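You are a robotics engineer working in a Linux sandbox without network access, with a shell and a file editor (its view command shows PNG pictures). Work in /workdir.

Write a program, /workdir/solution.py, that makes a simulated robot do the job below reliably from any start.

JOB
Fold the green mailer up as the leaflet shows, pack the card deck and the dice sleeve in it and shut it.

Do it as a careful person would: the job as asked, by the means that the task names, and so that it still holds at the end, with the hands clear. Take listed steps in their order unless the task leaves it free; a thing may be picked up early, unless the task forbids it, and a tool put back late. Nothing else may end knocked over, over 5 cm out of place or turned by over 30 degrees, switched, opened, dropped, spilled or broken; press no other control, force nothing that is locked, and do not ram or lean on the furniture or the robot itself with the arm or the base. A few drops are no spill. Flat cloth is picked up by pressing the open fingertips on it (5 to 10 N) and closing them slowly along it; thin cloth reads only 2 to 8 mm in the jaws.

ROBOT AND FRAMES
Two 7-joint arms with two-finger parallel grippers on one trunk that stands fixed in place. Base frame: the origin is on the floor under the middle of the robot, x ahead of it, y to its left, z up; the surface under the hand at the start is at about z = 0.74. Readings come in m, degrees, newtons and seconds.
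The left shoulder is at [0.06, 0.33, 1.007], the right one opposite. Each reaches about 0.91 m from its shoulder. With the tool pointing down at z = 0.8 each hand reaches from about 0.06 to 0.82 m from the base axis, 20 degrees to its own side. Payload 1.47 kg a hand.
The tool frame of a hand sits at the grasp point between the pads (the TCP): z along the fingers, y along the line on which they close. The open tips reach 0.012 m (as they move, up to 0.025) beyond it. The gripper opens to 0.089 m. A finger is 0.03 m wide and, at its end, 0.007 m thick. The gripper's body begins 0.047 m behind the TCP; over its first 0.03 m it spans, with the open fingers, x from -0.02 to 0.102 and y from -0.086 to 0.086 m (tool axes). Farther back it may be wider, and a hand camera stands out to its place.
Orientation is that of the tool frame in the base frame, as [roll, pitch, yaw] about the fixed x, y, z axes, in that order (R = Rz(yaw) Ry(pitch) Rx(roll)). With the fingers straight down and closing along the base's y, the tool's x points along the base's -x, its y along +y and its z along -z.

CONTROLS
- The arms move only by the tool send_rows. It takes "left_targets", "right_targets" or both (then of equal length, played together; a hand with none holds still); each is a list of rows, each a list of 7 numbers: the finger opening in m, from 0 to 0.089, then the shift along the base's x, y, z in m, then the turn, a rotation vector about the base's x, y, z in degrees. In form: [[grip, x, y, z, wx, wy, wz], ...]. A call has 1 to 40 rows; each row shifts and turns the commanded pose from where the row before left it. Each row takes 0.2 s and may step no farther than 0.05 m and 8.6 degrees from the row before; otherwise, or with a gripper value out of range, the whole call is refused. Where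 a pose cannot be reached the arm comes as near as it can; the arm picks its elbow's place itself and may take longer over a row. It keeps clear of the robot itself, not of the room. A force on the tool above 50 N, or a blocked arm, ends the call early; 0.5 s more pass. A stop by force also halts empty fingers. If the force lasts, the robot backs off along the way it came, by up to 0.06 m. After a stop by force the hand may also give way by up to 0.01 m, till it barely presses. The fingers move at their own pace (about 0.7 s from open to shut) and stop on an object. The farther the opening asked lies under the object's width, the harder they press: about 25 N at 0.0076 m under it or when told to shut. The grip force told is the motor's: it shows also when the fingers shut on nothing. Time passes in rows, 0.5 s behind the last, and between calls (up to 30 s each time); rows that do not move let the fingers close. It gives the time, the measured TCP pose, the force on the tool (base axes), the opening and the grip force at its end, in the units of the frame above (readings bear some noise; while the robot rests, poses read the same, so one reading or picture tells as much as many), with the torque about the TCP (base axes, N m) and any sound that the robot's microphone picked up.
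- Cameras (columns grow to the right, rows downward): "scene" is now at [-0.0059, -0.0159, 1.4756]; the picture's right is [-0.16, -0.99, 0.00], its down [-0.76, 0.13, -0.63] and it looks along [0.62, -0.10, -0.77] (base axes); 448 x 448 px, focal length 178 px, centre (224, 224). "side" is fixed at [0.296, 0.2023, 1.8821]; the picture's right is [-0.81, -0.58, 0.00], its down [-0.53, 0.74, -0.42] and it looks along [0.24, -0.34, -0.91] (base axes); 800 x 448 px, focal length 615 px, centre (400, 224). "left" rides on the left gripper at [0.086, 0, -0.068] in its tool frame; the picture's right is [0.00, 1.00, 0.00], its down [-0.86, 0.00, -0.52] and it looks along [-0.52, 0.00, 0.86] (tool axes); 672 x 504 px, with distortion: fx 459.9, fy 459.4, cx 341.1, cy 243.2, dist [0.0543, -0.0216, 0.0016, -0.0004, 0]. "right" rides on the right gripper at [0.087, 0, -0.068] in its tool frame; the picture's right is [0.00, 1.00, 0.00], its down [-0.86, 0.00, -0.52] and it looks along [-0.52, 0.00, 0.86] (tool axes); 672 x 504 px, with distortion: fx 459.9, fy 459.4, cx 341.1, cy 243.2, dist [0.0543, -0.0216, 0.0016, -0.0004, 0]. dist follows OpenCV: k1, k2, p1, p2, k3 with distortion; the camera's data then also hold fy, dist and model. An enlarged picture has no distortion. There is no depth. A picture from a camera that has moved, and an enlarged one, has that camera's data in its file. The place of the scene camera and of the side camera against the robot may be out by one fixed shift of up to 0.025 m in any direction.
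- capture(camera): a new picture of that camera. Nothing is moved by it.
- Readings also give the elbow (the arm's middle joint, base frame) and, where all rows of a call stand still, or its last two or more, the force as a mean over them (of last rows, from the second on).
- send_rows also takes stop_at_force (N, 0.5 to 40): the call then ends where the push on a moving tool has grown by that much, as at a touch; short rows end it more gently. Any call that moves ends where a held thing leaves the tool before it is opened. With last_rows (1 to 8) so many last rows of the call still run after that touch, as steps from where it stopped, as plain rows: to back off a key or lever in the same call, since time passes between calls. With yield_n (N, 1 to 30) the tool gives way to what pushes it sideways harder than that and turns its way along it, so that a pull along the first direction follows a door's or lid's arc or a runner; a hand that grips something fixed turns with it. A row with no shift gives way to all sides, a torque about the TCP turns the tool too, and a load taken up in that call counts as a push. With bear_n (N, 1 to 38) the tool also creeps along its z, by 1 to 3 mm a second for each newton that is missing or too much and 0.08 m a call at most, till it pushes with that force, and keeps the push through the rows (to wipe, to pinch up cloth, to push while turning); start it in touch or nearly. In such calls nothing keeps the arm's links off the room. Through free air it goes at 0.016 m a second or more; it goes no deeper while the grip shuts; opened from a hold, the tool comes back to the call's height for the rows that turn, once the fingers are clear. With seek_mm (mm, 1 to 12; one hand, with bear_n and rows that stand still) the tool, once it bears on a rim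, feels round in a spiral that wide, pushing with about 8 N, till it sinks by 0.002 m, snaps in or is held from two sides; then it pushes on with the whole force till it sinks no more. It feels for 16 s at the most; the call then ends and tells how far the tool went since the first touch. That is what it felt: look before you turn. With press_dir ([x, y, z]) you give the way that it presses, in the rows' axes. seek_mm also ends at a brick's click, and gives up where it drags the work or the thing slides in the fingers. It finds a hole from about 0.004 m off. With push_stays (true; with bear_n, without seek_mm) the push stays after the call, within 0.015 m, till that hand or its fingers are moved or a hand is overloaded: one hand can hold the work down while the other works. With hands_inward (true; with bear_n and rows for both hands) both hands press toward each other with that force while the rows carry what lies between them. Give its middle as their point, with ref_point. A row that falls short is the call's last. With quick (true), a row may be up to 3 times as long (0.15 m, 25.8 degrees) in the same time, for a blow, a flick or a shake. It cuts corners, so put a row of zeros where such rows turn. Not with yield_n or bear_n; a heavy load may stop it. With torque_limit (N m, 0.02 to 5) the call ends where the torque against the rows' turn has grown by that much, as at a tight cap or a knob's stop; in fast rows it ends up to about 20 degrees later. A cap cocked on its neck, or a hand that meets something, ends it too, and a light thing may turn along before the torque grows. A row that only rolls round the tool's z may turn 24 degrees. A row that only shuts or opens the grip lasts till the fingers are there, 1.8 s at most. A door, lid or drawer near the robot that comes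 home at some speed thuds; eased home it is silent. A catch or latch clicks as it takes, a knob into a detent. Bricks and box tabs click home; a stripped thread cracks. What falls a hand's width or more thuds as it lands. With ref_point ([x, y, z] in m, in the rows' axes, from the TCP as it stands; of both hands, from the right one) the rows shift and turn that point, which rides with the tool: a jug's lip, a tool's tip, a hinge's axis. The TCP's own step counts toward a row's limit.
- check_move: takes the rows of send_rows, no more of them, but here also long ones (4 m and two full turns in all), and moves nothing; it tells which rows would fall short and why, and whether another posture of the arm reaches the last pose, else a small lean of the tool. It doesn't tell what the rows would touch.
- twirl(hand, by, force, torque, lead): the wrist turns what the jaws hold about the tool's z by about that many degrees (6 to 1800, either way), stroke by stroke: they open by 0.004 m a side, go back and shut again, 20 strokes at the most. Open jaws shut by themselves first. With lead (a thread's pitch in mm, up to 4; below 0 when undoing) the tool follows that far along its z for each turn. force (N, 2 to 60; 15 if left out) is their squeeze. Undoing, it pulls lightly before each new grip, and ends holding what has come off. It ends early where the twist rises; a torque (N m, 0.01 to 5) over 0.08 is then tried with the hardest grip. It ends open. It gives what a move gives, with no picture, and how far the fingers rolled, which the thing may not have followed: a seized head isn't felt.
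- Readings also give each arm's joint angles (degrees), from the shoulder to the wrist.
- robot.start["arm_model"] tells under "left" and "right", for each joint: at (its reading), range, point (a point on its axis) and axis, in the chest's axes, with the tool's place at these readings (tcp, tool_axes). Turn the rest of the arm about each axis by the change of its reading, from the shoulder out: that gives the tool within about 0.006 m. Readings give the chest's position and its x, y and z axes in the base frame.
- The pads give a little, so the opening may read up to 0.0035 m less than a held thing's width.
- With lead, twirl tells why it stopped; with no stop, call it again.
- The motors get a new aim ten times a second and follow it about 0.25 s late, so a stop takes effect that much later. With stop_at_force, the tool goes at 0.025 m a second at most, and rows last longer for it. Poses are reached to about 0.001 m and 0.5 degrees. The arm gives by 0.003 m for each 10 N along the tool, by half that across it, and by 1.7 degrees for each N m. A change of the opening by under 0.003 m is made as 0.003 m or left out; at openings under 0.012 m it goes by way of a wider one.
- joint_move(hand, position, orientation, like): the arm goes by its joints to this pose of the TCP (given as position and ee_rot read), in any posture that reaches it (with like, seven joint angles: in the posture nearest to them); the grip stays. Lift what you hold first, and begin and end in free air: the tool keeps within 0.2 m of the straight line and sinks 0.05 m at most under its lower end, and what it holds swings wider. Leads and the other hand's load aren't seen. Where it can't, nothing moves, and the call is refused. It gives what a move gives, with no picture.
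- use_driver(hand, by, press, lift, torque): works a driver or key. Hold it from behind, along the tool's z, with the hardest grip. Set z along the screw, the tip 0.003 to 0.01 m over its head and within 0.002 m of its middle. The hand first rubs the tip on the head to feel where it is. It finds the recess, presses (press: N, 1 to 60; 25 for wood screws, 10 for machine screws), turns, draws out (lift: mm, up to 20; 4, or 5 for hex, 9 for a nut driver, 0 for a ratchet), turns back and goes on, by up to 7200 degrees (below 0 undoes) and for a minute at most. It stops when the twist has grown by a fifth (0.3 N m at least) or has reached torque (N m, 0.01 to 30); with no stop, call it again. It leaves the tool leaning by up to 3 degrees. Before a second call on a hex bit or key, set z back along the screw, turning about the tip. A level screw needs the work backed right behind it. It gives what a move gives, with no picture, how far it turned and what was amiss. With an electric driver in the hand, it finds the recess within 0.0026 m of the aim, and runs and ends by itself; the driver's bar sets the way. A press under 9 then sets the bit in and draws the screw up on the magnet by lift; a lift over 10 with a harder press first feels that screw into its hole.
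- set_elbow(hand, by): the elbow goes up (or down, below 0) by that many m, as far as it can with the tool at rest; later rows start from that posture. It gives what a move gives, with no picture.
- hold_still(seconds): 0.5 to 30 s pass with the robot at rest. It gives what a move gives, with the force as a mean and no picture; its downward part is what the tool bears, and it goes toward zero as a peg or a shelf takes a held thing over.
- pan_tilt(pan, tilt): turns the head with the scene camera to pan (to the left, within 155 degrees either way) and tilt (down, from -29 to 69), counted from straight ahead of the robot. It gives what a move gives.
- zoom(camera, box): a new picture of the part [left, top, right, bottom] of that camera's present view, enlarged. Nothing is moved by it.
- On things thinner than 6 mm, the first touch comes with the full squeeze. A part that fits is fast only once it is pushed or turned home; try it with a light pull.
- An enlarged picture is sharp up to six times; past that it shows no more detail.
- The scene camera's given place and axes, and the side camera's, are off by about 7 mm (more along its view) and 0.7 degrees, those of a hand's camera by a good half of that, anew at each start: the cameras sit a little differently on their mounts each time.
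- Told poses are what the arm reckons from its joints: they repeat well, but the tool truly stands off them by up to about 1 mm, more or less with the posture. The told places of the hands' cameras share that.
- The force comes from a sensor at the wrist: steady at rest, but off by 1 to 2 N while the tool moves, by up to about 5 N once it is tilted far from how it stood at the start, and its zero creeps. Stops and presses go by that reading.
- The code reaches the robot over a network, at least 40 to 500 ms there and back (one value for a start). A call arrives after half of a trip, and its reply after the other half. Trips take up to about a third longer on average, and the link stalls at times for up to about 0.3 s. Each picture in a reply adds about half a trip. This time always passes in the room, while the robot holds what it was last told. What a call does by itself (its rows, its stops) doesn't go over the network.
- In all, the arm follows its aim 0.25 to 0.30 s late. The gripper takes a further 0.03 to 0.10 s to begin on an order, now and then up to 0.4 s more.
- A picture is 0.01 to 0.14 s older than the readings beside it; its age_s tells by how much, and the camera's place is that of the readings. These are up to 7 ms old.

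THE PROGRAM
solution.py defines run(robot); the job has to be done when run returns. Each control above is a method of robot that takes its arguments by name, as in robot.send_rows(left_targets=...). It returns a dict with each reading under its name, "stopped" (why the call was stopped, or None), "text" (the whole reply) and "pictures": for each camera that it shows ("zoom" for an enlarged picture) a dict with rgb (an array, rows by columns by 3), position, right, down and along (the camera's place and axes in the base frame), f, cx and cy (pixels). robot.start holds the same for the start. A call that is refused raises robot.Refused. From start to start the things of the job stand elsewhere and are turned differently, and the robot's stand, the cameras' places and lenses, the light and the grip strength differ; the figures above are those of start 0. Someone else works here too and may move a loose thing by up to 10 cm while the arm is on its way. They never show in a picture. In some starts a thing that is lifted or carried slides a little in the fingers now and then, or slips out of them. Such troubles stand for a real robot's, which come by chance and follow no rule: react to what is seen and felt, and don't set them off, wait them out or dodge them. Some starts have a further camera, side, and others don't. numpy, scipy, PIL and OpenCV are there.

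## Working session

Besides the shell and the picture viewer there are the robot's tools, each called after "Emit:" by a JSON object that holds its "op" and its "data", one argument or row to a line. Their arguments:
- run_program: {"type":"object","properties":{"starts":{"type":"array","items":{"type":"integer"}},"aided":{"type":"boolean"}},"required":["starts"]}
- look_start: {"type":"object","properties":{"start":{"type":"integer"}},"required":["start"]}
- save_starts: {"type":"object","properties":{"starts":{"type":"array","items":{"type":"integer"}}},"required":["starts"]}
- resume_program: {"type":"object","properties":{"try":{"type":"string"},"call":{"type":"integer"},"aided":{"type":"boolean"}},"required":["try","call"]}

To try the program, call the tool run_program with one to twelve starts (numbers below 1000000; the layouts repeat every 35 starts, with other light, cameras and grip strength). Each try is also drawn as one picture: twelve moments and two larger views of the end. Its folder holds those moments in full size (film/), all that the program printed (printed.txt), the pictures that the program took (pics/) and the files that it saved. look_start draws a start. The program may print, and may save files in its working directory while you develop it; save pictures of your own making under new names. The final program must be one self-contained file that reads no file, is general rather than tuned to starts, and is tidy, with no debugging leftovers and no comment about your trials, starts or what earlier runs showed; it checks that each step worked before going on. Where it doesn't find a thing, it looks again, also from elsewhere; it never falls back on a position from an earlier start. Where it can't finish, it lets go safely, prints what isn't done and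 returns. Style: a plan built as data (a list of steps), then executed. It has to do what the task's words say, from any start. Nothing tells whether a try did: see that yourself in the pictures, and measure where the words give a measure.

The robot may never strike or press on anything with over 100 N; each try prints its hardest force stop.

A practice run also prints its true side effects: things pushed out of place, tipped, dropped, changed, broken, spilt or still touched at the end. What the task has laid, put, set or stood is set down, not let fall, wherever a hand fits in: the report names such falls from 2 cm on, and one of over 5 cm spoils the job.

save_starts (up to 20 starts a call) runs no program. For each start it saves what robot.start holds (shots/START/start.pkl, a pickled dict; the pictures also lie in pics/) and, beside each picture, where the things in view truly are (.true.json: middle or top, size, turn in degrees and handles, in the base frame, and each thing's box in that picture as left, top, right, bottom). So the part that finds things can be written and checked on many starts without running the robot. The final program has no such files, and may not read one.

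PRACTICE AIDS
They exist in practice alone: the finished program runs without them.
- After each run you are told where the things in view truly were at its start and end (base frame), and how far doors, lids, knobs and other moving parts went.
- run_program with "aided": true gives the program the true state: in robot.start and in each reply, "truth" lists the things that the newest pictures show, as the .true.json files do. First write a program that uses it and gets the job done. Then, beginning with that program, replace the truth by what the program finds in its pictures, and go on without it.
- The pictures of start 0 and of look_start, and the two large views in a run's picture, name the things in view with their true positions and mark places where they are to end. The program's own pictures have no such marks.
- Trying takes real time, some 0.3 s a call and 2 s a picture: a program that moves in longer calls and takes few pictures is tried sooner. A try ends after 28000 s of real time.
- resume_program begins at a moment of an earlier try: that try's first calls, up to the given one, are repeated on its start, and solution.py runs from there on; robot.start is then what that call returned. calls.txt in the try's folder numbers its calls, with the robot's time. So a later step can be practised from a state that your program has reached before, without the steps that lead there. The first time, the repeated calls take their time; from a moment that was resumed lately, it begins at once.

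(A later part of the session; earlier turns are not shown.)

```bash
cd /workdir && sed -n 112,250p src/e_steps.py
```

```text
    raise Trouble("the blank does not slide to the table's edge")


def fold_front(job):
    """One hand holds the blank down; the other lifts the overhanging wall, pinches it and creases it."""
    arms, mailer = job.arms, job.mailer

    def bent():
        return [Mailer(mailer.pose, {"front": a}) for a in (90, 120, 146, 120)] + [Mailer(bench(job), {"front": 88})]

    if mailer.angle["front"] > 45:
        hold_front(job, LEFT, then=bent())
    else:
        drag_to_edge(job)
        pose = mailer.pose

        def weight(height):
            return pose @ tool((62, 30, height), (-0.25, 0, -1), (1, 0, 0), 89)

        def lifter(v, height):
            return pose @ tool((50, v, height), (-0.25, 0.28, -1), INWARD, 80, across=-40, back=14, side=LEFT)

        arms.swing(RIGHT, weight(120), weight(0))
        job.confirm(LEFT)
        arms.go(RIGHT, weight(25), opening=89)
        arms.go(RIGHT, weight(-2), step=10)
        arms.swing(LEFT, lifter(-135, 150), lifter(-117, 0),
                   *(front_grip(state, LEFT, camera=INWARD) for state in [Mailer(pose, {"front": 72}), *bent()]))
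        arms.go(LEFT, lifter(-128, 30), lifter(-128, 0), lifter(-117, 0), opening=80)
        arc = zip(np.linspace(58, 61, 12), np.linspace(6.5, 78, 12))
        arms.go(LEFT, *(lifter(-53.5 - radius * cosd(a), radius * sind(a)) for radius, a in arc), step=5)
        mailer.angle["front"] = 72
        arms.go(LEFT, front_grip(mailer, LEFT, 40, 40, 15, INWARD), opening=40)
        arms.go(LEFT, front_grip(mailer, LEFT, camera=INWARD), opening=24, step=6, hold=2)
        job.pinch(LEFT, "front")
        arms.back_off(RIGHT, 60)
        arms.go(RIGHT, pose @ tool((260, 60, 220), (-0.4, 0, -1), (1, 0, 0), 89))
    job.glide({"front": 146})
    arms.wait(CREASING)
    job.glide({"front": 88})
    carry(job, LEFT, bench(job))


def fold_back(job):
    """Tips the blank to get a finger under the right back ear, and creases the back wall by that ear."""
    arms, mailer, ear = job.arms, job.mailer, ("back ear", RIGHT)
    put_at(job, bench(job))
    hold_front(job, LEFT)
    job.look()
    pose = mailer.pose
    tipped = pose @ turn((0, 1, 0), -10, (-136, 0, 0))
    seat = tool((102, 78, 0), (-cosd(25), -sind(25), 0), (0, 1, 0))
    grip = Mailer(tipped, {ear: 30}).frame(ear) @ seat
    stages = [{"back": 80, ear: 0}, {"back": 110, ear: -15}, {"back": 146, ear: -35}]
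    lowest = apply(grip, [(x, y, finger_reach(60)) for x in (-15.5, 15.5) for y in (-36.5, 36.5)])[:, 2].min()

    def scoop(out, height):
        return shift(*pose[:3, 0] * out + (0, 0, TABLE + 2 + height - lowest)) @ grip

    arms.swing(RIGHT, scoop(60, 130), grip, *(Mailer(pose, stage).frame(ear) @ seat for stage in stages))
    job.glide(pose=tipped)
    arms.go(RIGHT, scoop(45, 0), opening=60)
    arms.go(RIGHT, scoop(-12, 0), step=10)
    mailer.angle[ear] = 30
    arms.go(RIGHT, grip, opening=24, step=8, hold=2)
    job.pinch(RIGHT, ear)
    job.glide({"back": 20, ear: 35}, pose=pose)
    job.let_go(LEFT)
    arms.go(LEFT, shift(0, 230, 30) @ arms.aim[LEFT])
    for stage in stages:
        job.glide(stage, hold=10 if stage is stages[-1] else 0)
    job.glide({"back": 79, ear: 0})


def fold_ears(job, side):
    """A finger tip sweeps each ear of a side round until it lies almost flat on its wall."""
    arms, mailer = job.arms, job.mailer
    put_at(job, bench(job))
    hold_front(job, -side)
    pose = mailer.pose
    for ear, v_sign, along, camera, way in (
        ("back ear", 1, (-0.7, 0.3, -1), (1, -1.2, 0),
         [(175, 70, 90), (160, 88, 26), (126, 84, 22), (128, 53, 21), (117, 31, 21), (101, 20, 22), (82, 18, 22),
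          (67, 24, 22), (57, 33, 22), (62, 14, 24), (62, 8, 100)]),
        ("front ear", -1, (-0.3, 0, -1), (1, 0, 0),
         [(126, 90, 110), (126, 85, 24), (125, 73, 24), (128, 53, 24), (122, 34, 24), (104, 20, 25), (85, 16, 25),
          (67, 23, 25), (57, 33, 25), (62, 14, 24), (62, 8, 100)]),
    ):
        poses = [pose @ tool((u, v_sign * v, z), along, camera, side=side) for u, v, z in way]
        if v_sign > 0:
            arms.swing(side, shift(0, 0, 60) @ poses[0], *poses)
        arms.go(side, *poses[:3], opening=0)
        arms.go(side, *poses[3:9], step=8, hold=8)
        arms.go(side, *poses[9:])
        mailer.angle[ear, side] = 87
    mailer.angle["back"] = min(66, mailer.angle["back"])


# ---------------------------------------------------------------- side walls

def roll_side(job, side):
    """Sweeps a side flap up and over its ears, squeezes it shut and pushes its tabs into the floor."""
    arms, mailer = job.arms, job.mailer
    if side in mailer.locked:
        return
    put_at(job, on_table(510, -70 * side, -90 + 22 * side), side)
    hold_side(job, -side)
    job.look()
    require(mailer.angle["back"] > 83, "the back wall has fallen back")
    pose = mailer.pose

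    def mark(u, z, lean, opening=0, across=0):
        along = (-sind(lean), 0.14, -cosd(lean))
        return pose @ tool((u, 0, z), along, (0, -1, 0), opening, opening / 2 + across, side=side), opening

    def sweep(*way, **how):
        arms.trace(side, *(mark(*point) for point in way), **how)

    arms.swing(side, *(mark(*point)[0] for point in ((245, 130, 45), (240, 8, 45), (100, 73, 36), (50, 60, 0), (88, 18, 0))))
    if mailer.curled(side):
        height = np.clip(62 * sind(mailer.angle["outer", side]) + 14, 42, 68)
        sweep((190, 110, 45, 44), (160, height, 45, 44), step=15)
        sweep((104, height, 45, 44), (94, 67, 45, 44), (82, 68, 36, 44), (71, 66, 26, 44), (60, 63, 15, 44), step=5)
    else:
        job.glide(pose=pose @ turn((0, 1, 0), -8 * side, (-91 * side, 0, 0)))
        sweep((240, 10, 45), (205, 10, 45), step=15)
        sweep((198, 27, 45), step=8)
        job.glide(pose=pose)
        sweep((180, 50, 45), (155, 66, 42), (125, 74, 38), (100, 73, 36), step=8)
        sweep(*((90.5 - 14 * sind(a), 62.5 + 14 * cosd(a), lean, 0, 7) for a, lean in ((20, 32), (45, 26), (65, 18), (80, 10))), step=3)
        sweep((78, 64, 10, 0, -7), (77, 56, 10, 0, -7), step=3, hold=2)
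        sweep((73, 66, 8, 0, -7), (62, 72, 0), step=4)
        sweep(*((62, 72, 0, opening) for opening in range(13, 64, 5)), hold=2)
        sweep((60, 65, 10, 62), (55, 62, 8, 52), step=5, hold=2)
    for point in ((51, 60, 6, 44), (50, 55, 5, 44), (52, 42, 3, 40.5), (61, 31, 1, 31), (70, 25, 0, 22)):
        sweep(point, step=5, hold=2)
        require(arms.push(side) < 13, "the side flap is in the fingers' way")
    sweep((75, 26, 0, 17), (79, 31, 0, 13), (82, 35, 0, 8), step=2, hold=2)
    sweep((88, 37, 0), hold=3)
```

```bash
cd /workdir && cat src/a_geo.py src/b_arms.py
```

```text
"""Fold the green mailer, pack the card deck and the dice sleeve in it and shut it.

Lengths are in mm and angles in degrees; poses are 4x4 matrices in the base frame.
The mailer's own frame lies in the middle of its floor: u to the right, v towards the lid, z up.
A side (LEFT or RIGHT) names a hand as well as that half of the mailer.
"""
import math
import re

import cv2
import numpy as np
from scipy.optimize import least_squares
from scipy.spatial.transform import Rotation

LEFT, RIGHT = -1, 1
SIDES = (LEFT, RIGHT)
NAME = {LEFT: "left", RIGHT: "right"}
TABLE = 740.0
CARD = 1.5
CREASING = 45   # seconds for which a wall is held bent over, so that it springs back to upright
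DOWN, OUTWARD, INWARD, FORWARD = (0, 0, -1), (1, 0, 0), (-1, 0, 0), (0, -1, 0)


class Trouble(Exception):
    """A step did not go as planned."""


def require(condition, otherwise):
    if not condition:
        raise Trouble(otherwise)


# ---------------------------------------------------------------- geometry

def sind(a):
    return math.sin(math.radians(a))


def cosd(a):
    return math.cos(math.radians(a))


def lerp(a, b, t):
    return a + (b - a) * t


def wrap(angle, period=360, lowest=None):
    lowest = -period / 2 if lowest is None else lowest
    return (angle - lowest) % period + lowest


def unit(v):
    v = np.asarray(v, float)
    return v / np.linalg.norm(v, axis=-1, keepdims=True)


def pose_of(rotation, place):
    pose = np.eye(4)
    pose[:3, :3], pose[:3, 3] = rotation, place
    return pose


def shift(*by):
    return pose_of(np.eye(3), by)


def turn(axis, angle, through=(0, 0, 0)):
    rotation = cv2.Rodrigues(unit(axis) * math.radians(angle))[0]
    return pose_of(rotation, through - rotation @ through)


def apply(pose, points):
    return np.asarray(points, float) @ pose[:3, :3].T + pose[:3, 3]


def difference(a, b):
    """The shift and the rotation vector that lead from pose a to pose b."""
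    return b[:3, 3] - a[:3, 3], Rotation.from_matrix(b[:3, :3] @ a[:3, :3].T).as_rotvec(degrees=True)


def apart(a, b):
    """Distance and angle between two poses."""
    return tuple(np.linalg.norm(part) for part in difference(a, b))


def between(a, b, t):
    offset, twist = difference(a, b)
    return pose_of(Rotation.from_rotvec(twist * t, degrees=True).as_matrix() @ a[:3, :3], a[:3, 3] + offset * t)


def on_table(x, y, yaw, height=CARD / 2):
    return shift(x, y, TABLE + height) @ turn((0, 0, 1), yaw)


def yaw_of(pose):
    return math.degrees(math.atan2(pose[1, 0], pose[0, 0]))


def finger_reach(opening):
    """How far the finger tips stand beyond the TCP; they swing on links."""
    return math.sqrt(55 ** 2 - (opening / 2 - 9) ** 2) - 30.6


def tool(at, along, camera, opening=0, across=0, back=0, side=RIGHT):
    """The tool pose with the finger tips at `at`, pointing `along`, the hand camera towards `camera`.

    `across` and `back` pick another point of the jaws to lie there. The arguments are meant
    for the right side; with side=LEFT the pose is mirrored in the plane of the first axis.
    """
    flip = np.array([side, 1, 1])
    z = unit(flip * along)
    x = unit(flip * camera - z * (flip * camera @ z))
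    axes = np.column_stack([x, np.cross(z, x), z])
    return pose_of(axes, flip * at - axes @ (0, side * across, finger_reach(opening) - back))


# ---------------------------------------------------------------- the things

def blank_panels():
    """name -> (parent, point on the crease, direction away from it, outline in the flat blank)."""
    def whole(half):
        return half + [(-u, v) for u, v in half[::-1]]

    panels = {
        "floor": (None, None, None, whole([(91, -53.8), (91, 53.8)])),
        "front": ("floor", (0, -53.8), (0, -1), whole([(88.7, -53.8), (88.7, -115.5), (11, -115.5), (6, -106.5)])),
        "back": ("floor", (0, 53.8), (0, 1), whole([(88.7, 53.8), (88.7, 115.6)])),
        "lid": ("back", (0, 115.6), (0, 1), whole([(82.7, 115.6), (82.7, 220.3)])),
        "tuck": ("lid", (0, 220.3), (0, 1), whole([(78.5, 220.3), (78.5, 257), (75.5, 267), (67.5, 275), (57, 278)])),
    }
    ear = [(88.7, 56), (135, 56), (138.3, 60), (138.3, 98.5), (113, 112.7), (88.7, 114.2)]
    for s in SIDES:
        for name, parent, outline in (
            ("front ear", "front", [(u, -v) for u, v in ear]),
            ("back ear", "back", ear),
            ("outer", "floor", [(91, -54.4), (153.6, -54.4), (153.6, 54.4), (91, 54.4)]),
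            ("ridge", ("outer", s), [(153.6, -51.3), (158.1, -51.3), (158.1, 51.3), (153.6, 51.3)]),
            ("inner", ("ridge", s), [(158.1, -51.1), (218.6, -48.4), (218.6, 48.4), (158.1, 51.1)]),
            ("wing", "lid", [(82.7, 118.5), (94, 120.6), (108, 128.5), (122, 142), (136.6, 163), (136.6, 197), (82.7, 216.5)]),
        ):
            panels[name, s] = (parent, (s * outline[0][0], 0), (s, 0), [(s * u, v) for u, v in outline])
    return panels


PANELS = blank_panels()


def rim_points(corners, spacing):
    """Points along a flat outline, the same a step further along it, and a step outside it."""
    ends = np.roll(corners, -1, 0)
    sense = np.sign(np.cross(corners, ends)[:, 2].sum())
    points = []
    for a, b in zip(corners, ends):
        count, ahead = int(np.linalg.norm(b - a) / spacing), unit(b - a)
        for k in range(count):
            here = lerp(a, b, (k + 0.5) / count)
            points.append((here, here + ahead, here + sense * np.cross(ahead, (0, 0, 1))))
    return np.array(points).reshape(-1, 3, 3).transpose(1, 0, 2)


class Mailer:
    """Where the mailer is and how far each of its creases is folded."""
    name, thickness = "mailer", CARD
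    faces = {name: np.array([(u, v, 0.0) for u, v in panel[3]]) for name, panel in PANELS.items()}
    rims = {name: rim_points(corners, 6) for name, corners in faces.items()}
    edge = (("green",), ("wood",), ("greenness",))

    def __init__(self, pose=None, angles=()):
        self.pose, self.locked = pose, set()
        self.angle = {**dict.fromkeys(PANELS, 0.0), **dict(angles)}

    def curled(self, side):
        """Whether a side flap has been rolled and has sprung back."""
        return side not in self.locked and self.angle["inner", side] > 45

    def clues(self):
        """What tells the thing from afar: points in its own frame, the colours due there, and the most they count."""
        flat = Mailer(np.eye(4), self.angle)
        inner = [apply(flat.frame(name), lerp(corners.mean(0), corners, 0.8)) for name, corners in self.faces.items()]
        return [(np.vstack(inner), {"green": 1, "wood": -1}, 1)]

    def frame(self, panel):
        """The pose that takes a panel's points from the flat blank to where they are."""
        parent, crease, away, _ = PANELS[panel]
        if parent is None:
            return self.pose
        return self.frame(parent) @ turn((away[1], -away[0], 0), self.angle[panel], (*crease, 0))


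class Item:
    """A block to be packed, seen by its top; the jaws close across its width, which lies along its own y."""
    thickness = 0

    def __init__(self, name, colour, border, length, width, height):
        self.name, self.colour, self.width, self.height = name, colour, width, height
        self.pose, self.angle, self.seen, self.way_back = on_table(0, 0, 0, 0), {}, False, []
        top = np.array([(1, 1, 1), (-1, 1, 1), (-1, -1, 1), (1, -1, 1)]) * (length / 2, width / 2, height)
        self.faces, self.rims = {"top": top}, {"top": rim_points(top, 4)}
        self.edge = ((border,), ("wood", "green", "purple", "pale"), ("blueness",))

    def clues(self):
        top = self.faces["top"]
        inner = np.vstack([lerp(top.mean(0), top, share) for share in (0, 0.3, 0.55, 0.75, 0.9)])
        beside = np.vstack([lerp(top, np.roll(top, -1, 0), share) + gap * unit(top - np.roll(top, 1, 0))
                            for share in (0.2, 0.5, 0.8) for gap in (5, 12)])
        return [(inner, {"wood": -0.5, "green": -0.5, "purple": -1.5, "red": -1.5, "pale": 0.7, self.colour: 1.5}, 2),
                (inner, {self.colour: 4}, 1),
                (beside, {"wood": 1, "green": 1}, 1)]

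    def frame(self, _):
        return self.pose


# ---------------------------------------------------------------- the arms

class Kinematics:
    """One arm's joints, to pick postures from which a motion can be followed."""

    def __init__(self, start, side):
        model = start["arm_model"][NAME[side]]
        chest = pose_of(np.array(start["chest axes"]).T, 1000 * np.array(start["chest position"]))
        self.at, self.limits = np.radians(model["at"]), np.radians(model["range"])
        self.points = apply(chest, 1000 * np.array(model["point"]))
        self.axes = unit(np.array(model["axis"]) @ chest[:3, :3].T)
        tool_axes = Rotation.from_matrix(np.array(model["tool_axes"]).T).as_matrix()
        self.tool = chest @ pose_of(tool_axes, 1000 * np.array(model["tcp"]))
        self.twists = np.zeros((7, 4, 4))
        self.twists[:, :3, :3] = np.cross(np.eye(3), self.axes[:, None])
        self.twists[:, :3, 3] = np.cross(self.points, self.axes)

    def forward(self, q):
        """For each row of joint angles: the tool pose, the joints' points and their axes."""
        d = (q - self.at)[..., None, None]
        links = np.eye(4) + np.sin(d) * self.twists + (1 - np.cos(d)) * (self.twists @ self.twists)
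        for k in range(1, 7):
            links[:, k] = links[:, k - 1] @ links[:, k]
        rotations = links[..., :3, :3]
        points = (rotations @ self.points[..., None])[..., 0] + links[..., :3, 3]
        return links[:, 6] @ self.tool, points, (rotations @ self.axes[..., None])[..., 0]

    def solve(self, goal, q, rounds, free=(1,) * 7):
        """Least-change steps towards a pose; gives the joints and the degrees they have to spare."""
        for _ in range(rounds):
            poses, points, axes = self.forward(q)
            twist = Rotation.from_matrix(goal[:3, :3] @ poses[:, :3, :3].transpose(0, 2, 1)).as_rotvec()
            miss = np.hstack([goal[:3, 3] - poses[:, :3, 3], 300 * twist])
            jac = np.dstack([np.cross(axes, poses[:, None, :3, 3] - points), 300 * axes]) * np.array(free)[:, None]
            step = (jac @ np.linalg.solve(jac.transpose(0, 2, 1) @ jac + 100 * np.eye(6), miss[..., None]))[..., 0]
            q = q + step * np.minimum(1, 0.4 / (np.abs(step).max(1, keepdims=True) + 1e-9))
        if rounds > 10:
            q = wrap(q, 2 * np.pi)
        forearm = lerp(points[:, 3, None], points[:, 4, None], np.linspace(0, 1, 4)[:, None])
        spare = np.minimum.reduce([
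            np.degrees(np.minimum(q - self.limits[:, 0], self.limits[:, 1] - q)).min(1),
            np.degrees(q[:, 3]) - 25,
            np.degrees(q[:, 5]) + 5,
            (np.hypot(forearm[..., 0], forearm[..., 1]).min(1) - 110) / 2,
            (forearm[..., 2].min(1) - TABLE - 80) / 2])
        return q, spare - 10 * np.maximum(np.linalg.norm(miss, axis=1) - 2, 0)

    def posture(self, poses):
        """The joints at the first pose from which the others follow best, and the degrees to spare."""
        wrist = apply(poses[0], (0, 0, -250)) - self.points[0]
        bearing = math.atan2(wrist[1], wrist[0]) * np.sign(self.axes[0, 2])
        q = np.array([(bearing - 0.8 * swing, pitch * (0.1 + 0.2 * abs(swing)), swing, 1.8, 0, 1.2, 0)
                      for pitch in (1, -2) for swing in np.radians(np.arange(-75, 76, 15))])
        q, _ = self.solve(poses[0], q, 25, free=(1, 1, 0, 1, 1, 1, 1))
        first, spare = self.solve(poses[0], q, 20)
        q = first
        for a, b in zip(poses, poses[1:]):
            distance, angle = apart(a, b)
            count = 1 + int(distance / 50 + angle / 10)
            for k in range(1, count + 1):
                q, now = self.solve(between(a, b, k / count), q, 4)
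                spare = np.minimum(spare, now)
        best = np.argmax(np.minimum(spare, 30) - 3 * abs(first[:, 2]))
        return np.degrees(first[best]), spare[best]


class Arms:
    """Moves the hands to absolute poses and keeps their latest readings."""
    HIGH = 1070

    def __init__(self, robot):
        self.robot, self.reply, self.clicks = robot, robot.start, 0
        self.kinematics = {s: Kinematics(robot.start, s) for s in SIDES}
        self.aim = {s: self.pose(s) for s in SIDES}
        self.grip = {s: min(89, self.opening(s)) for s in SIDES}

    def reading(self, side, name):
        return np.array(self.reply[f"{NAME[side]}_{name}"])

    def pose(self, side):
        rotation = Rotation.from_euler("xyz", self.reading(side, "ee_rot"), degrees=True)
        return pose_of(rotation.as_matrix(), 1000 * self.reading(side, "position"))

    def opening(self, side):
        return 1000 * float(self.reading(side, "opening"))

    def push(self, side):
        """The upward force on the tool."""
        return self.reading(side, "force")[2]

    def divided(self, frames, step):
        """The frames with as many between them as keep each step short."""
        last, parts = dict(self.aim), []
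        for frame in frames:
            gaps = np.array([apart(last[s], pose) for s, (pose, _) in frame.items()])
            count = max(1, math.ceil(np.max(gaps / (step, 7)) - 1e-6))
            parts += [{s: (between(last[s], pose, k / count), opening) for s, (pose, opening) in frame.items()}
                      for k in range(1, count + 1)]
            last.update({s: pose for s, (pose, _) in frame.items()})
        return parts

    def play(self, frames, step=30, hold=0, touch=None):
        """Runs through frames, each {side: (pose, opening or None)}; with touch, ends at that force."""
        frames = frames + frames[-1:] * hold
        options = {"stop_at_force": touch} if touch else {}
        while frames:
            frames = self.divided(frames, step)
            rows, done = {s: [] for s in frames[0]}, 40
            for frame in frames[:done]:
                for s, (pose, opening) in frame.items():
                    offset, twist = difference(self.aim[s], pose)
                    self.aim[s], self.grip[s] = pose, self.grip[s] if opening is None else opening
                    rows[s].append(np.r_[self.grip[s] / 1000, offset / 1000, twist].round(7).tolist())
            self.reply = self.robot.send_rows(**{f"{NAME[s]}_targets": rows[s] for s in rows}, **options)
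            self.clicks += self.reply["text"].count("click")
            stopped = self.reply["stopped"]
            if stopped or any("reach" in key for key in self.reply):
                missed = max(apart(self.aim[s], self.pose(s))[0] for s in rows)
                self.aim.update({s: self.pose(s) for s in rows})
                # Lifting off a panel also counts as losing a held thing; a true loss shows in the jaws' width.
                emptied = re.search(r"row (\d+).*left the tool", stopped or "")
                if emptied:
                    done = min(int(emptied[1]), len(frames) - 1)
                elif stopped and touch:
                    return
                else:
                    require(not stopped and missed < 15, stopped or "a pose is out of reach")
            frames = frames[done:]

    def go(self, side, *poses, opening=None, **how):
        self.play([{side: (pose, opening)} for pose in poses], **how)

    def trace(self, side, *marks, **how):
        """Goes through marks, each a pose with its opening."""
        self.play([{side: mark} for mark in marks], **how)

    def jaws(self, side, opening):
        """Sets the jaws and tells how wide they then are."""
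        self.go(side, self.aim[side], opening=opening, hold=2)
        return self.opening(side)

    def wait(self, seconds):
        for _ in range(seconds // 15):
            self.reply = self.robot.hold_still(seconds=15)

    def back_off(self, side, distance):
        self.go(side, self.aim[side] @ shift(0, 0, -distance))

    def relieve(self, side, keep=0):
        """Takes the strain off an arm that presses down, all but `keep` newtons."""
        place = self.pose(side)[:3, 3] - (0, 0, 0.6 * keep)
        self.go(side, pose_of(self.aim[side][:3, :3], place), step=3, hold=1)

    def aloft(self, side, pose):
        """The pose lifted clear of everything on the table, and drawn in if that is too far out."""
        pose = shift(0, 0, max(0, self.HIGH - pose[2, 3])) @ pose
        out = (apply(pose, (0, 0, -200)) - self.kinematics[side].points[0]) * (1, 1, 0)
        return shift(*-unit(out) * max(0, np.linalg.norm(out) - 590)) @ pose

    def rise(self, side):
        if self.aim[side][2, 3] < self.HIGH - 20:
            self.go(side, self.aloft(side, self.aim[side]), step=45)

    def swing(self, side, goal, *then):
        """Goes to goal by way of the free air, where it takes up a posture fit for the poses after it."""
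        self.rise(side)
        above = self.aloft(side, goal)
        joints, _ = self.kinematics[side].posture([above, goal, *then])
        self.reply = self.robot.joint_move(
            hand=NAME[side], position=(above[:3, 3] / 1000).tolist(), like=joints.tolist(),
            orientation=Rotation.from_matrix(above[:3, :3]).as_euler("xyz", degrees=True).tolist())
        self.aim[side] = self.pose(side) if self.reply["stopped"] else above
        require(not self.reply["stopped"], self.reply["stopped"])
        if goal[2, 3] < above[2, 3]:
            self.go(side, goal, step=45)
```

```bash
cd /workdir && cat src/c_eyes.py; cat dev/dbg.py; cat dev/mk.sh dev/res.sh dev/last.sh
```

```text
# ---------------------------------------------------------------- the eyes

class View:
    """A picture without distortion, its camera, and what colour each of its pixels has."""

    def __init__(self, camera, picture, mounts):
        self.camera, self.mounts = camera, mounts
        self.told = pose_of(np.column_stack([picture[axis] for axis in ("right", "down", "along")]),
                            1000 * np.array(picture["position"]))
        self.lens = np.array([(picture["f"], 0, picture["cx"] - 0.5),
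                              (0, picture.get("fy", picture["f"]), picture["cy"] - 0.5), (0, 0, 1)])
        rgb = picture["rgb"].astype(np.float32)
        if picture.get("dist") is not None:
            rgb = cv2.undistort(rgb, self.lens, np.array(picture["dist"], float))
        rgb = cv2.GaussianBlur(rgb, (0, 0), 0.7)
        r, g, b = np.log(rgb + 4).transpose(2, 0, 1)
        warm, yellow = r - g, g - b
        table = (abs(warm - 0.28) < 0.14) & (abs(yellow - 0.45) < 0.14)
        if table.mean() > 0.03:   # the wood's known hue tells the colour cast
            warm, yellow = warm - np.median(warm[table]) + 0.26, yellow - np.median(yellow[table]) + 0.42
        masks = {"green": (warm < -0.12) & (yellow > 0.08),
                 "wood": (warm > 0.1) & (warm < 0.6) & (yellow > 0.26),
                 "purple": (yellow < -0.04) & (abs(warm) < 0.3) & (b > 3),
                 "red": (warm > 0.32) & (yellow < 0.26) & (warm > yellow + 0.15) & (r > 3.5)}
        masks["pale"] = ~np.any(list(masks.values()), 0) & (g > np.median(g) - 0.2)
        self.maps = {name: mask.astype(np.float32) for name, mask in masks.items()}
        self.maps.update(greenness=rgb[..., 1] - rgb[..., 0], blueness=rgb[..., 2].copy(), shade=g.copy(), warmth=warm)

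    def pose(self):
        return self.told @ self.mounts.get(self.camera, np.eye(4))

    def project(self, points):
        pose = self.pose()
        rays = (points - pose[:3, 3]) @ (pose[:3, :3] @ self.lens.T)
        return rays[..., :2] / np.maximum(rays[..., 2:], 1)

    def sample(self, name, pixels):
        """The values of a map, or of a named one, at a table of pixels; 0 outside the picture."""
        image = self.maps[name] if isinstance(name, str) else name
        return cv2.remap(image, pixels.astype(np.float32), None, cv2.INTER_LINEAR)

    def profiles(self, name, pixels, normals, reach):
        """A map's values across edges, a row for each, in steps of half a pixel."""
        return self.sample(name, pixels[:, None] + normals[:, None] * np.arange(-reach, reach + 0.1, 0.5)[:, None])


def rims(thing, view, faces=None):
    """Points on the edges of a thing's faces: their pixels and outward directions in the view."""
    pixels, normals = [], []
    for face in faces or thing.faces:
        frame = thing.frame(face)
        lift = np.sign((view.pose()[:3, 3] - frame[:3, 3]) @ frame[:3, 2]) * thing.thickness / 2
        here, ahead, outside = view.project(apply(frame, thing.rims[face] + (0, 0, lift)))
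        across = unit((ahead - here) @ [(0, 1), (-1, 0)] + 1e-9)
        pixels.append(here)
        normals.append(across * np.sign(np.sum(across * (outside - here), 1, keepdims=True)))
    return np.vstack(pixels), np.vstack(normals)


def match_outline(thing, view, reach):
    """Looks for a thing's outline up to `reach` pixels from where it should be.

    Gives the rim points that were found, their normals, their places along these, and
    how many points could have been found.
    """
    pixels, normals = rims(thing, view)
    cover = np.zeros_like(view.maps["wood"])
    for face, corners in thing.faces.items():
        cv2.fillPoly(cover, [np.int32(view.project(apply(thing.frame(face), corners)).round())], 1.0)
    inward = view.profiles(np.ones_like(cover), pixels, normals, 4).min(1) > 0.9
    free = inward & (view.profiles(cover, pixels, normals, 4)[:, -3:].max(1) < 0.1)
    inside, outside, signal = (sum(view.profiles(name, pixels, normals, reach + 3) for name in names) for names in thing.edge)
    fall = signal[:, 5:-7] - signal[:, 7:-5]
    fall = fall * (inside[:, :-12] > 0.5) * (outside[:, 12:] > 0.5)
    nearest = fall * np.exp(-np.linspace(-1, 1, fall.shape[1]) ** 2 / 2)
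    peak, rows = nearest.argmax(1), np.arange(len(fall))
    found = free & (fall[rows, peak] > 3) & (peak > 0) & (peak < fall.shape[1] - 1)
    near = np.clip(peak[:, None] + np.arange(-3, 4), 0, fall.shape[1] - 1)
    weight = np.maximum(fall[rows[:, None], near] - fall[rows, peak, None] / 2, 1e-6)
    offset = (weight * near).sum(1) / weight.sum(1) / 2 - reach
    clear = free & (np.maximum(inside, outside)[:, [0, -1]].min(1) > 0.5)
    return found, normals[found], (np.sum(pixels * normals, 1) + offset)[found], np.sum(clear | found)


def agreement(thing, view):
    """The share of a thing's outline that shows where it should."""
    found, _, _, clear = match_outline(thing, view, 4)
    return (found.sum() + 1) / (clear + 1)


def fit(thing, views, creases=(), learn=False):
    """Lays a thing's model on its outline in the views, by moving it over the table and bending
    the given creases, and tells how well it then fits. Mounts that are not known yet give way too."""
    pose, angles, mounts = thing.pose, dict(thing.angle), views[0].mounts
    cameras = sorted({view.camera for view in views} - set(mounts))
    spread = np.array([30, 30, 15] + [4] * len(creases) + [4, 4, 4, 0.4, 0.4, 0.4] * len(cameras))

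    def misfit(scaled):
        values = scaled * spread
        thing.pose = pose @ shift(*values[:2], 0) @ turn((0, 0, 1), values[2])
        thing.angle.update({crease: angles[crease] + bend for crease, bend in zip(creases, values[3:])})
        for camera, mount in zip(cameras, values[3 + len(creases):].reshape(-1, 6)):
            mounts[camera] = pose_of(Rotation.from_rotvec(mount[3:], degrees=True).as_matrix(), mount[:3])
        return np.concatenate([np.sum(rims(thing, view)[0][found] * normals, 1) - places
                               for view, (found, normals, places, _) in zip(views, matches)] + [scaled])

    scaled = np.zeros(len(spread))
    for reach in (20, 12, 7, 4, 4):
        matches = [match_outline(thing, view, reach) for view in views]
        scaled = least_squares(misfit, scaled, loss="cauchy", f_scale=reach / 5, max_nfev=6).x
        misses = misfit(scaled)[:-len(scaled)]
    for camera in () if learn else cameras:
        del mounts[camera]
    return np.sum(abs(misses) < 2.5) / max(sum(match[3] for match in matches), 25)


def search(thing, views, xs, ys, yaws):
    """The likeliest of the given places for a thing by the colours in the views, each with its score."""
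    height = thing.pose[2, 3] - TABLE
    places = np.array([(x, y, 0) for x in xs for y in ys])[:, None]
    scores = np.zeros((len(yaws), len(places)))
    for view in views:
        for points, colours, most in thing.clues():
            suits = cv2.blur(sum(weight * view.maps[name] for name, weight in colours.items()), (3, 3))
            for row, yaw in zip(scores, yaws):
                pixels = view.project(places + apply(on_table(0, 0, yaw, height), points))
                row += np.minimum(view.sample(suits, pixels).mean(1), most)
    best = scores.max(1)
    peaks = np.flatnonzero((best >= np.roll(best, 1)) & (best >= np.roll(best, -1)))
    return [(on_table(*places[scores[k].argmax(), 0, :2], yaws[k], height), best[k] / len(views))
            for k in sorted(peaks, key=lambda k: -best[k])[:6]]


def gauge(mailer, views, crease):
    """Sets a crease to the angle at which the edges of its panels show best in the views."""
    panels = [panel for panel in PANELS if crease in (panel, PANELS[panel][0])]
    most = {"front": 94, "back": 94, "lid": 60, ("outer", LEFT): 90, ("outer", RIGHT): 90}.get(crease, 126)
    choices = [{crease: angle} for angle in range(-12, most + 1, 2)]
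    if crease[0] == "outer" and crease[1] not in mailer.locked:
        panels.append(("inner", crease[1]))
        choices = [{crease: angle, panels[-1]: curl} for angle in range(0, 90, 5) for curl in range(0, 130, 10)]

    def contrast(angles):
        mailer.angle.update(angles)
        total = 0
        for view in views:
            pixels, normals = rims(mailer, view, panels)
            steps = [np.ptp(view.profiles(name, pixels, normals, 1.5), axis=1) for name in ("shade", "warmth")]
            total += np.minimum(sum(steps), 0.6).mean() - view.profiles("wood", pixels, normals, 4)[:, 0].mean()
        return total

    mailer.angle.update(max(choices, key=contrast))


def gauge_lid(mailer, views):
    """Sets a lid that is nearly shut to the angle at which two views show its print in the same place."""
    grid = np.array([[(u, v, -CARD / 2) for u in range(-75, 76, 2)] for v in range(122, 214, 2)])

    def likeness(angle):
        points = apply(Mailer(mailer.pose, {**mailer.angle, "lid": angle}).frame("lid"), grid)
        return np.corrcoef([view.sample("shade", view.project(points)).ravel() for view in views])[0, 1]

    angle = max(range(50, 98), key=likeness)
    if likeness(angle) > 0.7:
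        mailer.angle["lid"] = angle
    else:
        gauge(mailer, views, "lid")


def locate_mailer(mailer, views, area, creases=()):
    """Finds the mailer where it is thought to be, or else within the area; gauges the given creases."""
    pose, angles = mailer.pose, mailer.angle

    def fits_from(guess):
        mailer.pose, mailer.angle = guess, dict(angles)
        if creases:
            fit(mailer, views)
        for crease in creases:
            if crease == "lid" and len(views) > 1:
                gauge_lid(mailer, views)
            else:
                gauge(mailer, views, crease)
        loose = [crease for crease in ("front", "back") if mailer.angle[crease] > 20]
        if "back" in loose and mailer.angle["lid"] < 50:
            loose.append("lid")
        loose += [(panel, s) for s in SIDES if mailer.curled(s) for panel in ("outer", "inner")]
        if fit(mailer, views, loose) > 0.72:
            return True
        mailer.pose, mailer.angle = pose, angles
        return False

    yaws = yaw_of(pose) + (np.arange(-80, 81, 5) if angles["back"] > 20 else np.arange(-180, 180, 6))
    return fits_from(pose) or any(fits_from(guess) for guess, _ in search(mailer, views, *area, yaws))


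def locate_item(item, views, area, close=True):
    """Finds an item within the area by its colours and, from close by, exactly by its outline."""
    before = item.pose
    item.pose, score = search(item, views, *area, np.arange(0, 180, 6))[0]
    if score + (fit(item, views) if close else 0.5) > 2.45:
        return True
    item.pose = before
    return False


def around(pose, radius, step):
    """An area to search: the x and the y of its places."""
    return [centre + np.arange(-radius, radius + 1, step) for centre in pose[:2, 3]]


def table_edge(views):
    """How far ahead the table's front edge lies; None if it does not show."""
    xs = np.arange(180, 520.0)
    grid = np.array([[(x, y, TABLE) for x in xs] for y in range(-500, 500, 5)])
    votes = np.zeros(len(xs))
    for view in views:
        pixels = view.project(grid)
        wood = view.sample("wood", pixels)
        floor = view.sample(1 - view.maps["wood"] - view.maps["green"], pixels)
        beyond, before = (cv2.blur(part, (24, 1), anchor=(anchor, 0)) for part, anchor in ((wood, 0), (floor, 23)))
        votes += np.sum((beyond * before) ** 4, 0)
    return xs[votes.argmax()] if votes.max() > 8 else None


class Eyes:
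    """Takes views, corrected by what is known of how the cameras sit on their mounts."""

    def __init__(self, robot):
        self.robot, self.mounts = robot, {}

    def view(self, camera):
        return View(camera, self.robot.capture(camera=camera)["pictures"][camera], self.mounts)

# ======== debug shim ========
import sys as _s, builtins as _b, pickle as _p
_log=open('log.txt','w'); _J=[]; _D=[]; _N=[0]
def print(*a): _b.print(*a,file=_log,flush=True)
_TR={'front wall':'front','back wall':'back','lid':'lid','tuck flap':'tuck'}
for _x in SIDES: _TR.update({NAME[_x]+' '+k:(v,_x) for k,v in{'front ear':'front ear','back ear':'back ear','outer wall':'outer','wall top':'ridge','inner wall':'inner','lid wing':'wing'}.items()})
def _k(p): return p[:2] if isinstance(p,str) else (p[0][0]+('e' if 'ear' in p[0] else '')+'LR'[p[1]>0])
def _where():
    f=_s._getframe(2); o=[]
    while f and f.f_code.co_name not in('run','attempt','carry_out'):
        n=f.f_code.co_name
        if n not in('go','trace','play','sweep','jaws','_play','back_off'): o.append(f'{n}:{f.f_lineno}')
        f=f.f_back
    return '<'.join(x if i==len(o)-1 or i==0 and len(o)>2 else x.split(':')[0] for i,x in enumerate(o))
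_T={}; _A={}; _IN={}
def _take(r):
    for t in r.get('truth',[]):
        o=_T.get(t['name'])
        if o and t['name'] in('card deck','dice sleeve') and not any(getattr(v,'name',0)==t['name'] for v in _J[0].holds.values()) and np.linalg.norm(np.subtract(o['centre'],t['centre']))>.008:
            it=_J[0].deck if t['name'][0]=='c' else _J[0].dice
            if np.linalg.norm(it.pose[:2,3]/1000-t['centre'][:2])>.012 and abs(t['centre'][1])>.1 or t.get('tilt',0)>20: print('  MOVED',t['name'],o['centre'],t['centre'],t['yaw'],t.get('tilt'))
        _T[t['name']]=t
        if 'now' in t: _A[_TR[t['name'][13:]]]=t['now']
def _truth(r):
    o=''
    for t in r.get('truth',[]):
        if t['name']=='green mailer' and _J[0].mailer.pose is not None:
            P=_J[0].mailer.pose; d=np.array(t['centre'])*1000-P[:3,3]; o+=f" dbox={d[0]:.0f},{d[1]:.0f},{d[2]:.0f},{wrap(t['yaw']-yaw_of(P)):.0f}"
    tb=_T.get('green mailer')
    for t in r.get('truth',[]):
        if tb and t['name'] in('card deck','dice sleeve') and not any(getattr(v,'name',0)==t['name'] for v in _J[0].holds.values()):
            q=np.r_[apply(np.linalg.inv(on_table(*np.array(tb['centre'][:2])*1000,tb['yaw'])),np.array(t['centre'])*1000),wrap(t['yaw']-tb['yaw'],180),t.get('tilt',0)]
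            if np.hypot(*q[:2])<80 and np.abs(q-_IN.get(t['name'],0)).max()>2.5: _IN[t['name']]=q; o+=f" IN{t['name'][:4]}="+','.join(f'{x:.0f}' for x in q)
    for s,it in _J[0].holds.items():
        if isinstance(it,Item):
            for t in r.get('truth',[]):
                if t['name']==it.name: o+=' held='+','.join(f'{x:.0f}' for x in apply(np.linalg.inv(_J[0].arms.pose(s)),np.array(t['centre'])*1000))+f" tilt={t.get('tilt')}"
    return o+' '+' '.join(f"{_k(_TR[t['name'][13:]])}={t['now']:.0f}" for t in r.get('truth',[]) if 'now' in t and min(abs(t['now']),abs(t['now']-90))>2.5)
_play0=Arms.play
def _play(self,frames,**k):
    try: _play0(self,frames,**k)
    finally:
        r=self.reply; _take(r); o=f"{_where()} t={r['time_s']:.1f}"
        for s in frames[0]:
            if self.aim[s][2,3]>1000: continue
            _q=self.reading(s,'joint angles'); _l=np.degrees(self.kinematics[s].limits); _m=np.minimum(_q-_l[:,0],_l[:,1]-_q)
            if (_m.min()<8 or _q[5]<0) and not hasattr(type(self.robot),'fake'): o+=f' !!J{_m.argmin()+1}:'+','.join(f'{x:.0f}' for x in _q)
            e=(self.pose(s)-frames[-1][s][0])[:3,3]; o+=f" |{NAME[s][0]} e={','.join(f'{x:.0f}' for x in e)} F={','.join(f'{x:.0f}' for x in self.reading(s,'force'))} g={self.opening(s):.1f}"
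        odd=[str(v)[:160] for k_,v in r.items() if 'reach' in k_ or k_=='stopped' and v]+[l[:60] for l in r['text'].splitlines() if 'heard' in l]
        if '|' in o or odd: print(o.replace('-0,','0,').replace('-0 ','0 ')+_truth(r),*(['!!']+odd if odd else []))
Arms.play=_play
_post0=Kinematics.posture
def _post(self,poses):
    q,m=_post0(self,poses)
    if m<8 and len(poses)>1: print('  !! margin',round(m),np.round(q).astype(int).tolist(),_where())
    return q,m
Kinematics.posture=_post
_init0=Job.__init__
def _init(self,robot):
    _J.append(self)
    if 'arm_model' not in robot.start: robot.start.update(_S17)
    _init0(self,robot)
Job.__init__=_init
_view0=Eyes.view
def _view(self,camera,*a):
    r=self.robot.capture(camera=camera); _take(r); j=_J[0]
    _D.append(dict(where=_where(),cam=camera,t=j.arms.reply['time_s'],truth=r.get('truth'),known=dict(_A),mounts=dict(self.mounts),things={k:v for k,v in _T.items() if 'now' not in v},pose=j.mailer.pose,angle=dict(j.mailer.angle),holds={s:str(v) for s,v in j.holds.items()},
        pic={k:v for k,v in r['pictures'][camera].items() if k!='rgb'},jpg=cv2.imencode('.png',r['pictures'][camera]['rgb'])[1]))
    if not hasattr(type(self.robot),'fake'): _p.dump(_D[-1],open(f'view{len(_D):03d}.pkl','wb'))
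    return View(camera,r['pictures'][camera],self.mounts)
Eyes.view=_view
def _terr(th,name,per=360):
    t=_T.get(name)
    if not t: return np.round([*th.pose[:2,3],yaw_of(th.pose)]).tolist()
    return 'err='+','.join(f'{x:.1f}' for x in (*(th.pose[:2,3]-np.array(t['centre'][:2])*1000),wrap(yaw_of(th.pose)-t['yaw']-90*(name=='card deck'),per)))
_Q=[0]; _fit0=fit
def fit(*a,**k): _Q[0]=_fit0(*a,**k); return _Q[0]
_look0=Job.look
def _look(self,*c):
    if hasattr(type(self.eyes.robot),'fake'):
        [self.view_from(s,self.lookout(s)) for s in self.free_hands()]; self.eyes.robot.fake(self); return []
    n=len(_D); r=_look0(self,*c); m=self.mailer
    if len(_D)>n: print('  look',_where().split('<')[-1],f'v{len(_D)} q={_Q[0]:.2f}',_terr(m,'green mailer'),' '.join(f'{_k(k)}={m.angle[k]:.0f}/{_A.get(k,0):.0f}' for k in dict.fromkeys(('front','back','lid')+tuple(c)) if abs(m.angle[k])>3 or k in c),f'edge={self.edge}'*int(m.angle['front']<20))
    return r
Job.look=_look
_li0=locate_item; _se0=search; _S=[0]
def search(*a): r=_se0(*a); _S[0]=r[0][1]; return r
def locate_item(item,*a,**k):
    _Q[0]=0; r=_li0(item,*a,**k); print('  item',item.name[:4],_where().split('<')[0],f'v{len(_D)} {r} s={_S[0]:.2f} q={_Q[0]:.2f}',_terr(item,item.name,180) if r else ''); return r
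_ag0=agreement
def agreement(*a):
    r=_ag0(*a)
    if r<.85: print('  agree',_where(),f'v{len(_D)} {r:.2f}')
    return r
def _fake(r):
    global survey,calibrate,locate_item,agreement,table_edge,in_tray,View
    def survey(job):
        job.edge=r.edge; [job.stand_by(s) for s in SIDES]; job.mailer.pose=on_table(*r.box)
        for it,p in zip((job.deck,job.dice),r.items): it.pose=on_table(*p,0); it.seen=True
    locate_item=agreement=lambda *a,**k:1; table_edge=lambda v:None; View=lambda *a:None; globals()['fit']=lambda *a,**k:1; n=[0]
    def in_tray(job,item):
        job.look(); n[0]+=1
        if n[0] in(1,3): return False
        item.pose=shift(0,31*(n[0]==7),0)@berth(job,item)[0]; return True
# ---- step dumps / resume
import base64 as _64
_RES=None; _END=99
class _Count:
    def __init__(s,r): s._r=r; s.start=r.start; s.Refused=r.Refused
    def __getattr__(s,n):
        f=getattr(s._r,n)
        def g(**k): _N[0]+=1; return f(**k)
        return g
def _state(job):
    return dict(job={k:v for k,v in job.__dict__.items() if k not in('arms','eyes','mailer','deck','dice','holds','sight','sighted')},holds=dict(job.holds),things={k:dict(pose=getattr(job,k).pose,angle=dict(getattr(job,k).angle),seen=getattr(getattr(job,k),'seen',0),locked=set(job.mailer.locked)) for k in('mailer','deck','dice')},
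        aim=job.arms.aim,grip=job.arms.grip,eyes={k:v for k,v in job.eyes.__dict__.items() if k!='robot'},A=_A,T=_T,call=_N[0],start={k:job.arms.robot.start[k] for k in('arm_model','chest axes','chest position')})
_plan0=plan
def plan(job):
    steps=_plan0(job); first=0
    if _RES:
        first,st=_RES; job.__dict__.update(st['job']); job.holds=st['holds']; job.eyes.__dict__.update(st['eyes']); _A.update(st['A']); _T.update(st['T']); _N[0]=st['call']
        for k,v in st['things'].items(): getattr(job,k).__dict__.update(v)
        if 'locked' in st['job']: job.mailer.locked=st['job']['locked']
        if st['aim']: job.arms.aim=st['aim']
        job.arms.grip=st['grip']
    def wrapped(i,f):
        def attempt(job,*a):
            print(f'STEP {i} {f.__name__} call={_N[0]}')
            if not hasattr(type(job.arms.robot),'fake') and not any(isinstance(v,Item) for v in job.holds.values()): _p.dump(_state(job),open(f'state{i:02d}_{_N[0]}.pkl','wb'))
            return f(job,*a)
        return attempt
    return [(s[0],wrapped(i,s[1]),*s[2:]) for i,s in enumerate(steps)][first:_END]
_run0=run
def run(robot):
    if hasattr(type(robot),'fake'): _fake(robot)
    if _RES: robot.start.update(_RES[1]['start'])
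    _run0(robot if hasattr(type(robot),'fake') else _Count(robot))
#!/bin/bash
# mk.sh = clean program; mk.sh d [extra files] = with the debug shim
cd /workdir; cat src/?_*.py > solution.py
if [ "$1" = d ]; then shift; cat dev/s17.py dev/dbg.py "$@" >> solution.py; fi
#!/bin/bash
# res.sh RUN STEP[_CALL] [extra]: debug build that resumes at that step; prints the call
cd /workdir; st=${2%_*}; f=$(ls runs/$1*/state$(printf %02d $st)_$([ "$st" = "$2" ] && echo '*' || echo ${2#*_}).pkl | sort -t_ -k3 -n | head -1)
echo "_RES=($st,_p.loads(_64.b64decode('$(base64 -w0 $f)')))" > /tmp/res.py; dev/mk.sh d /tmp/res.py $3; echo $f
#!/bin/bash
# last.sh [run glob, default last] [keep regex] [tail]: log with call numbers
python3 - "$@" <<'PY'
import sys,glob,re
a=sys.argv[1:]+['','','200'][len(sys.argv)-1:]
for d in (sorted(glob.glob('/workdir/runs/'+a[0]+'*')) if a[0] else sorted(glob.glob('/workdir/runs/*'))[-1:]):
    C=[(int(l.split()[0]),float(l.split()[1])) for l in open(d+'/calls.txt') if l[0].isdigit() and 'capture' not in l and 'zoom' not in l]
    out=[]
    for l in open(d+'/log.txt'):
        m=re.search(r' t=([\d.]+)',l)
        if m and C: l=l.replace(m[0],' #%d'%min(C,key=lambda c:abs(c[1]-float(m[1])))[0],1)
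        if re.search(a[1],l): out.append(re.sub(' +',' ',l).replace('[ ','[').rstrip()[:220])
    print('==',d[14:]); print('\n'.join(out[-int(a[2]):])); p=open(d+'/printed.txt').read()[-300:].strip()
    if p: print(p)
PY
```

```bash
cd /workdir && ls runs | tail -30; ls runs/052*start15* 2>/dev/null | grep -v view | head -40; grep -ril "let fall" runs/*/*.txt 2>/dev/null | head
```

```text
043_start8
043_start9
044_start01
044_start10
044_start11
044_start12
044_start4
044_start6
044_start7
044_start8
045_start6
046_start6
047_start1
048_start0
048_start11
048_start12
048_start2
048_start5
048_start9
049_start6
050_start11
051_start11
052_start0
052_start12
052_start13
052_start14
052_start15
052_start16
052_start2
052_start4
calls.txt
film
film.png
log.txt
pics
printed.txt
solution.py
state00_0.pkl
state01_19.pkl
state02_40.pkl
state03_49.pkl
state04_78.pkl
state05_92.pkl
state06_130.pkl
state07_167.pkl
state08_194.pkl
state09_221.pkl
state10_301.pkl
state11_369.pkl
state11_415.pkl
state12_442.pkl
state12_469.pkl
state13_505.pkl
state13_564.pkl
state14_617.pkl
state15_644.pkl
```

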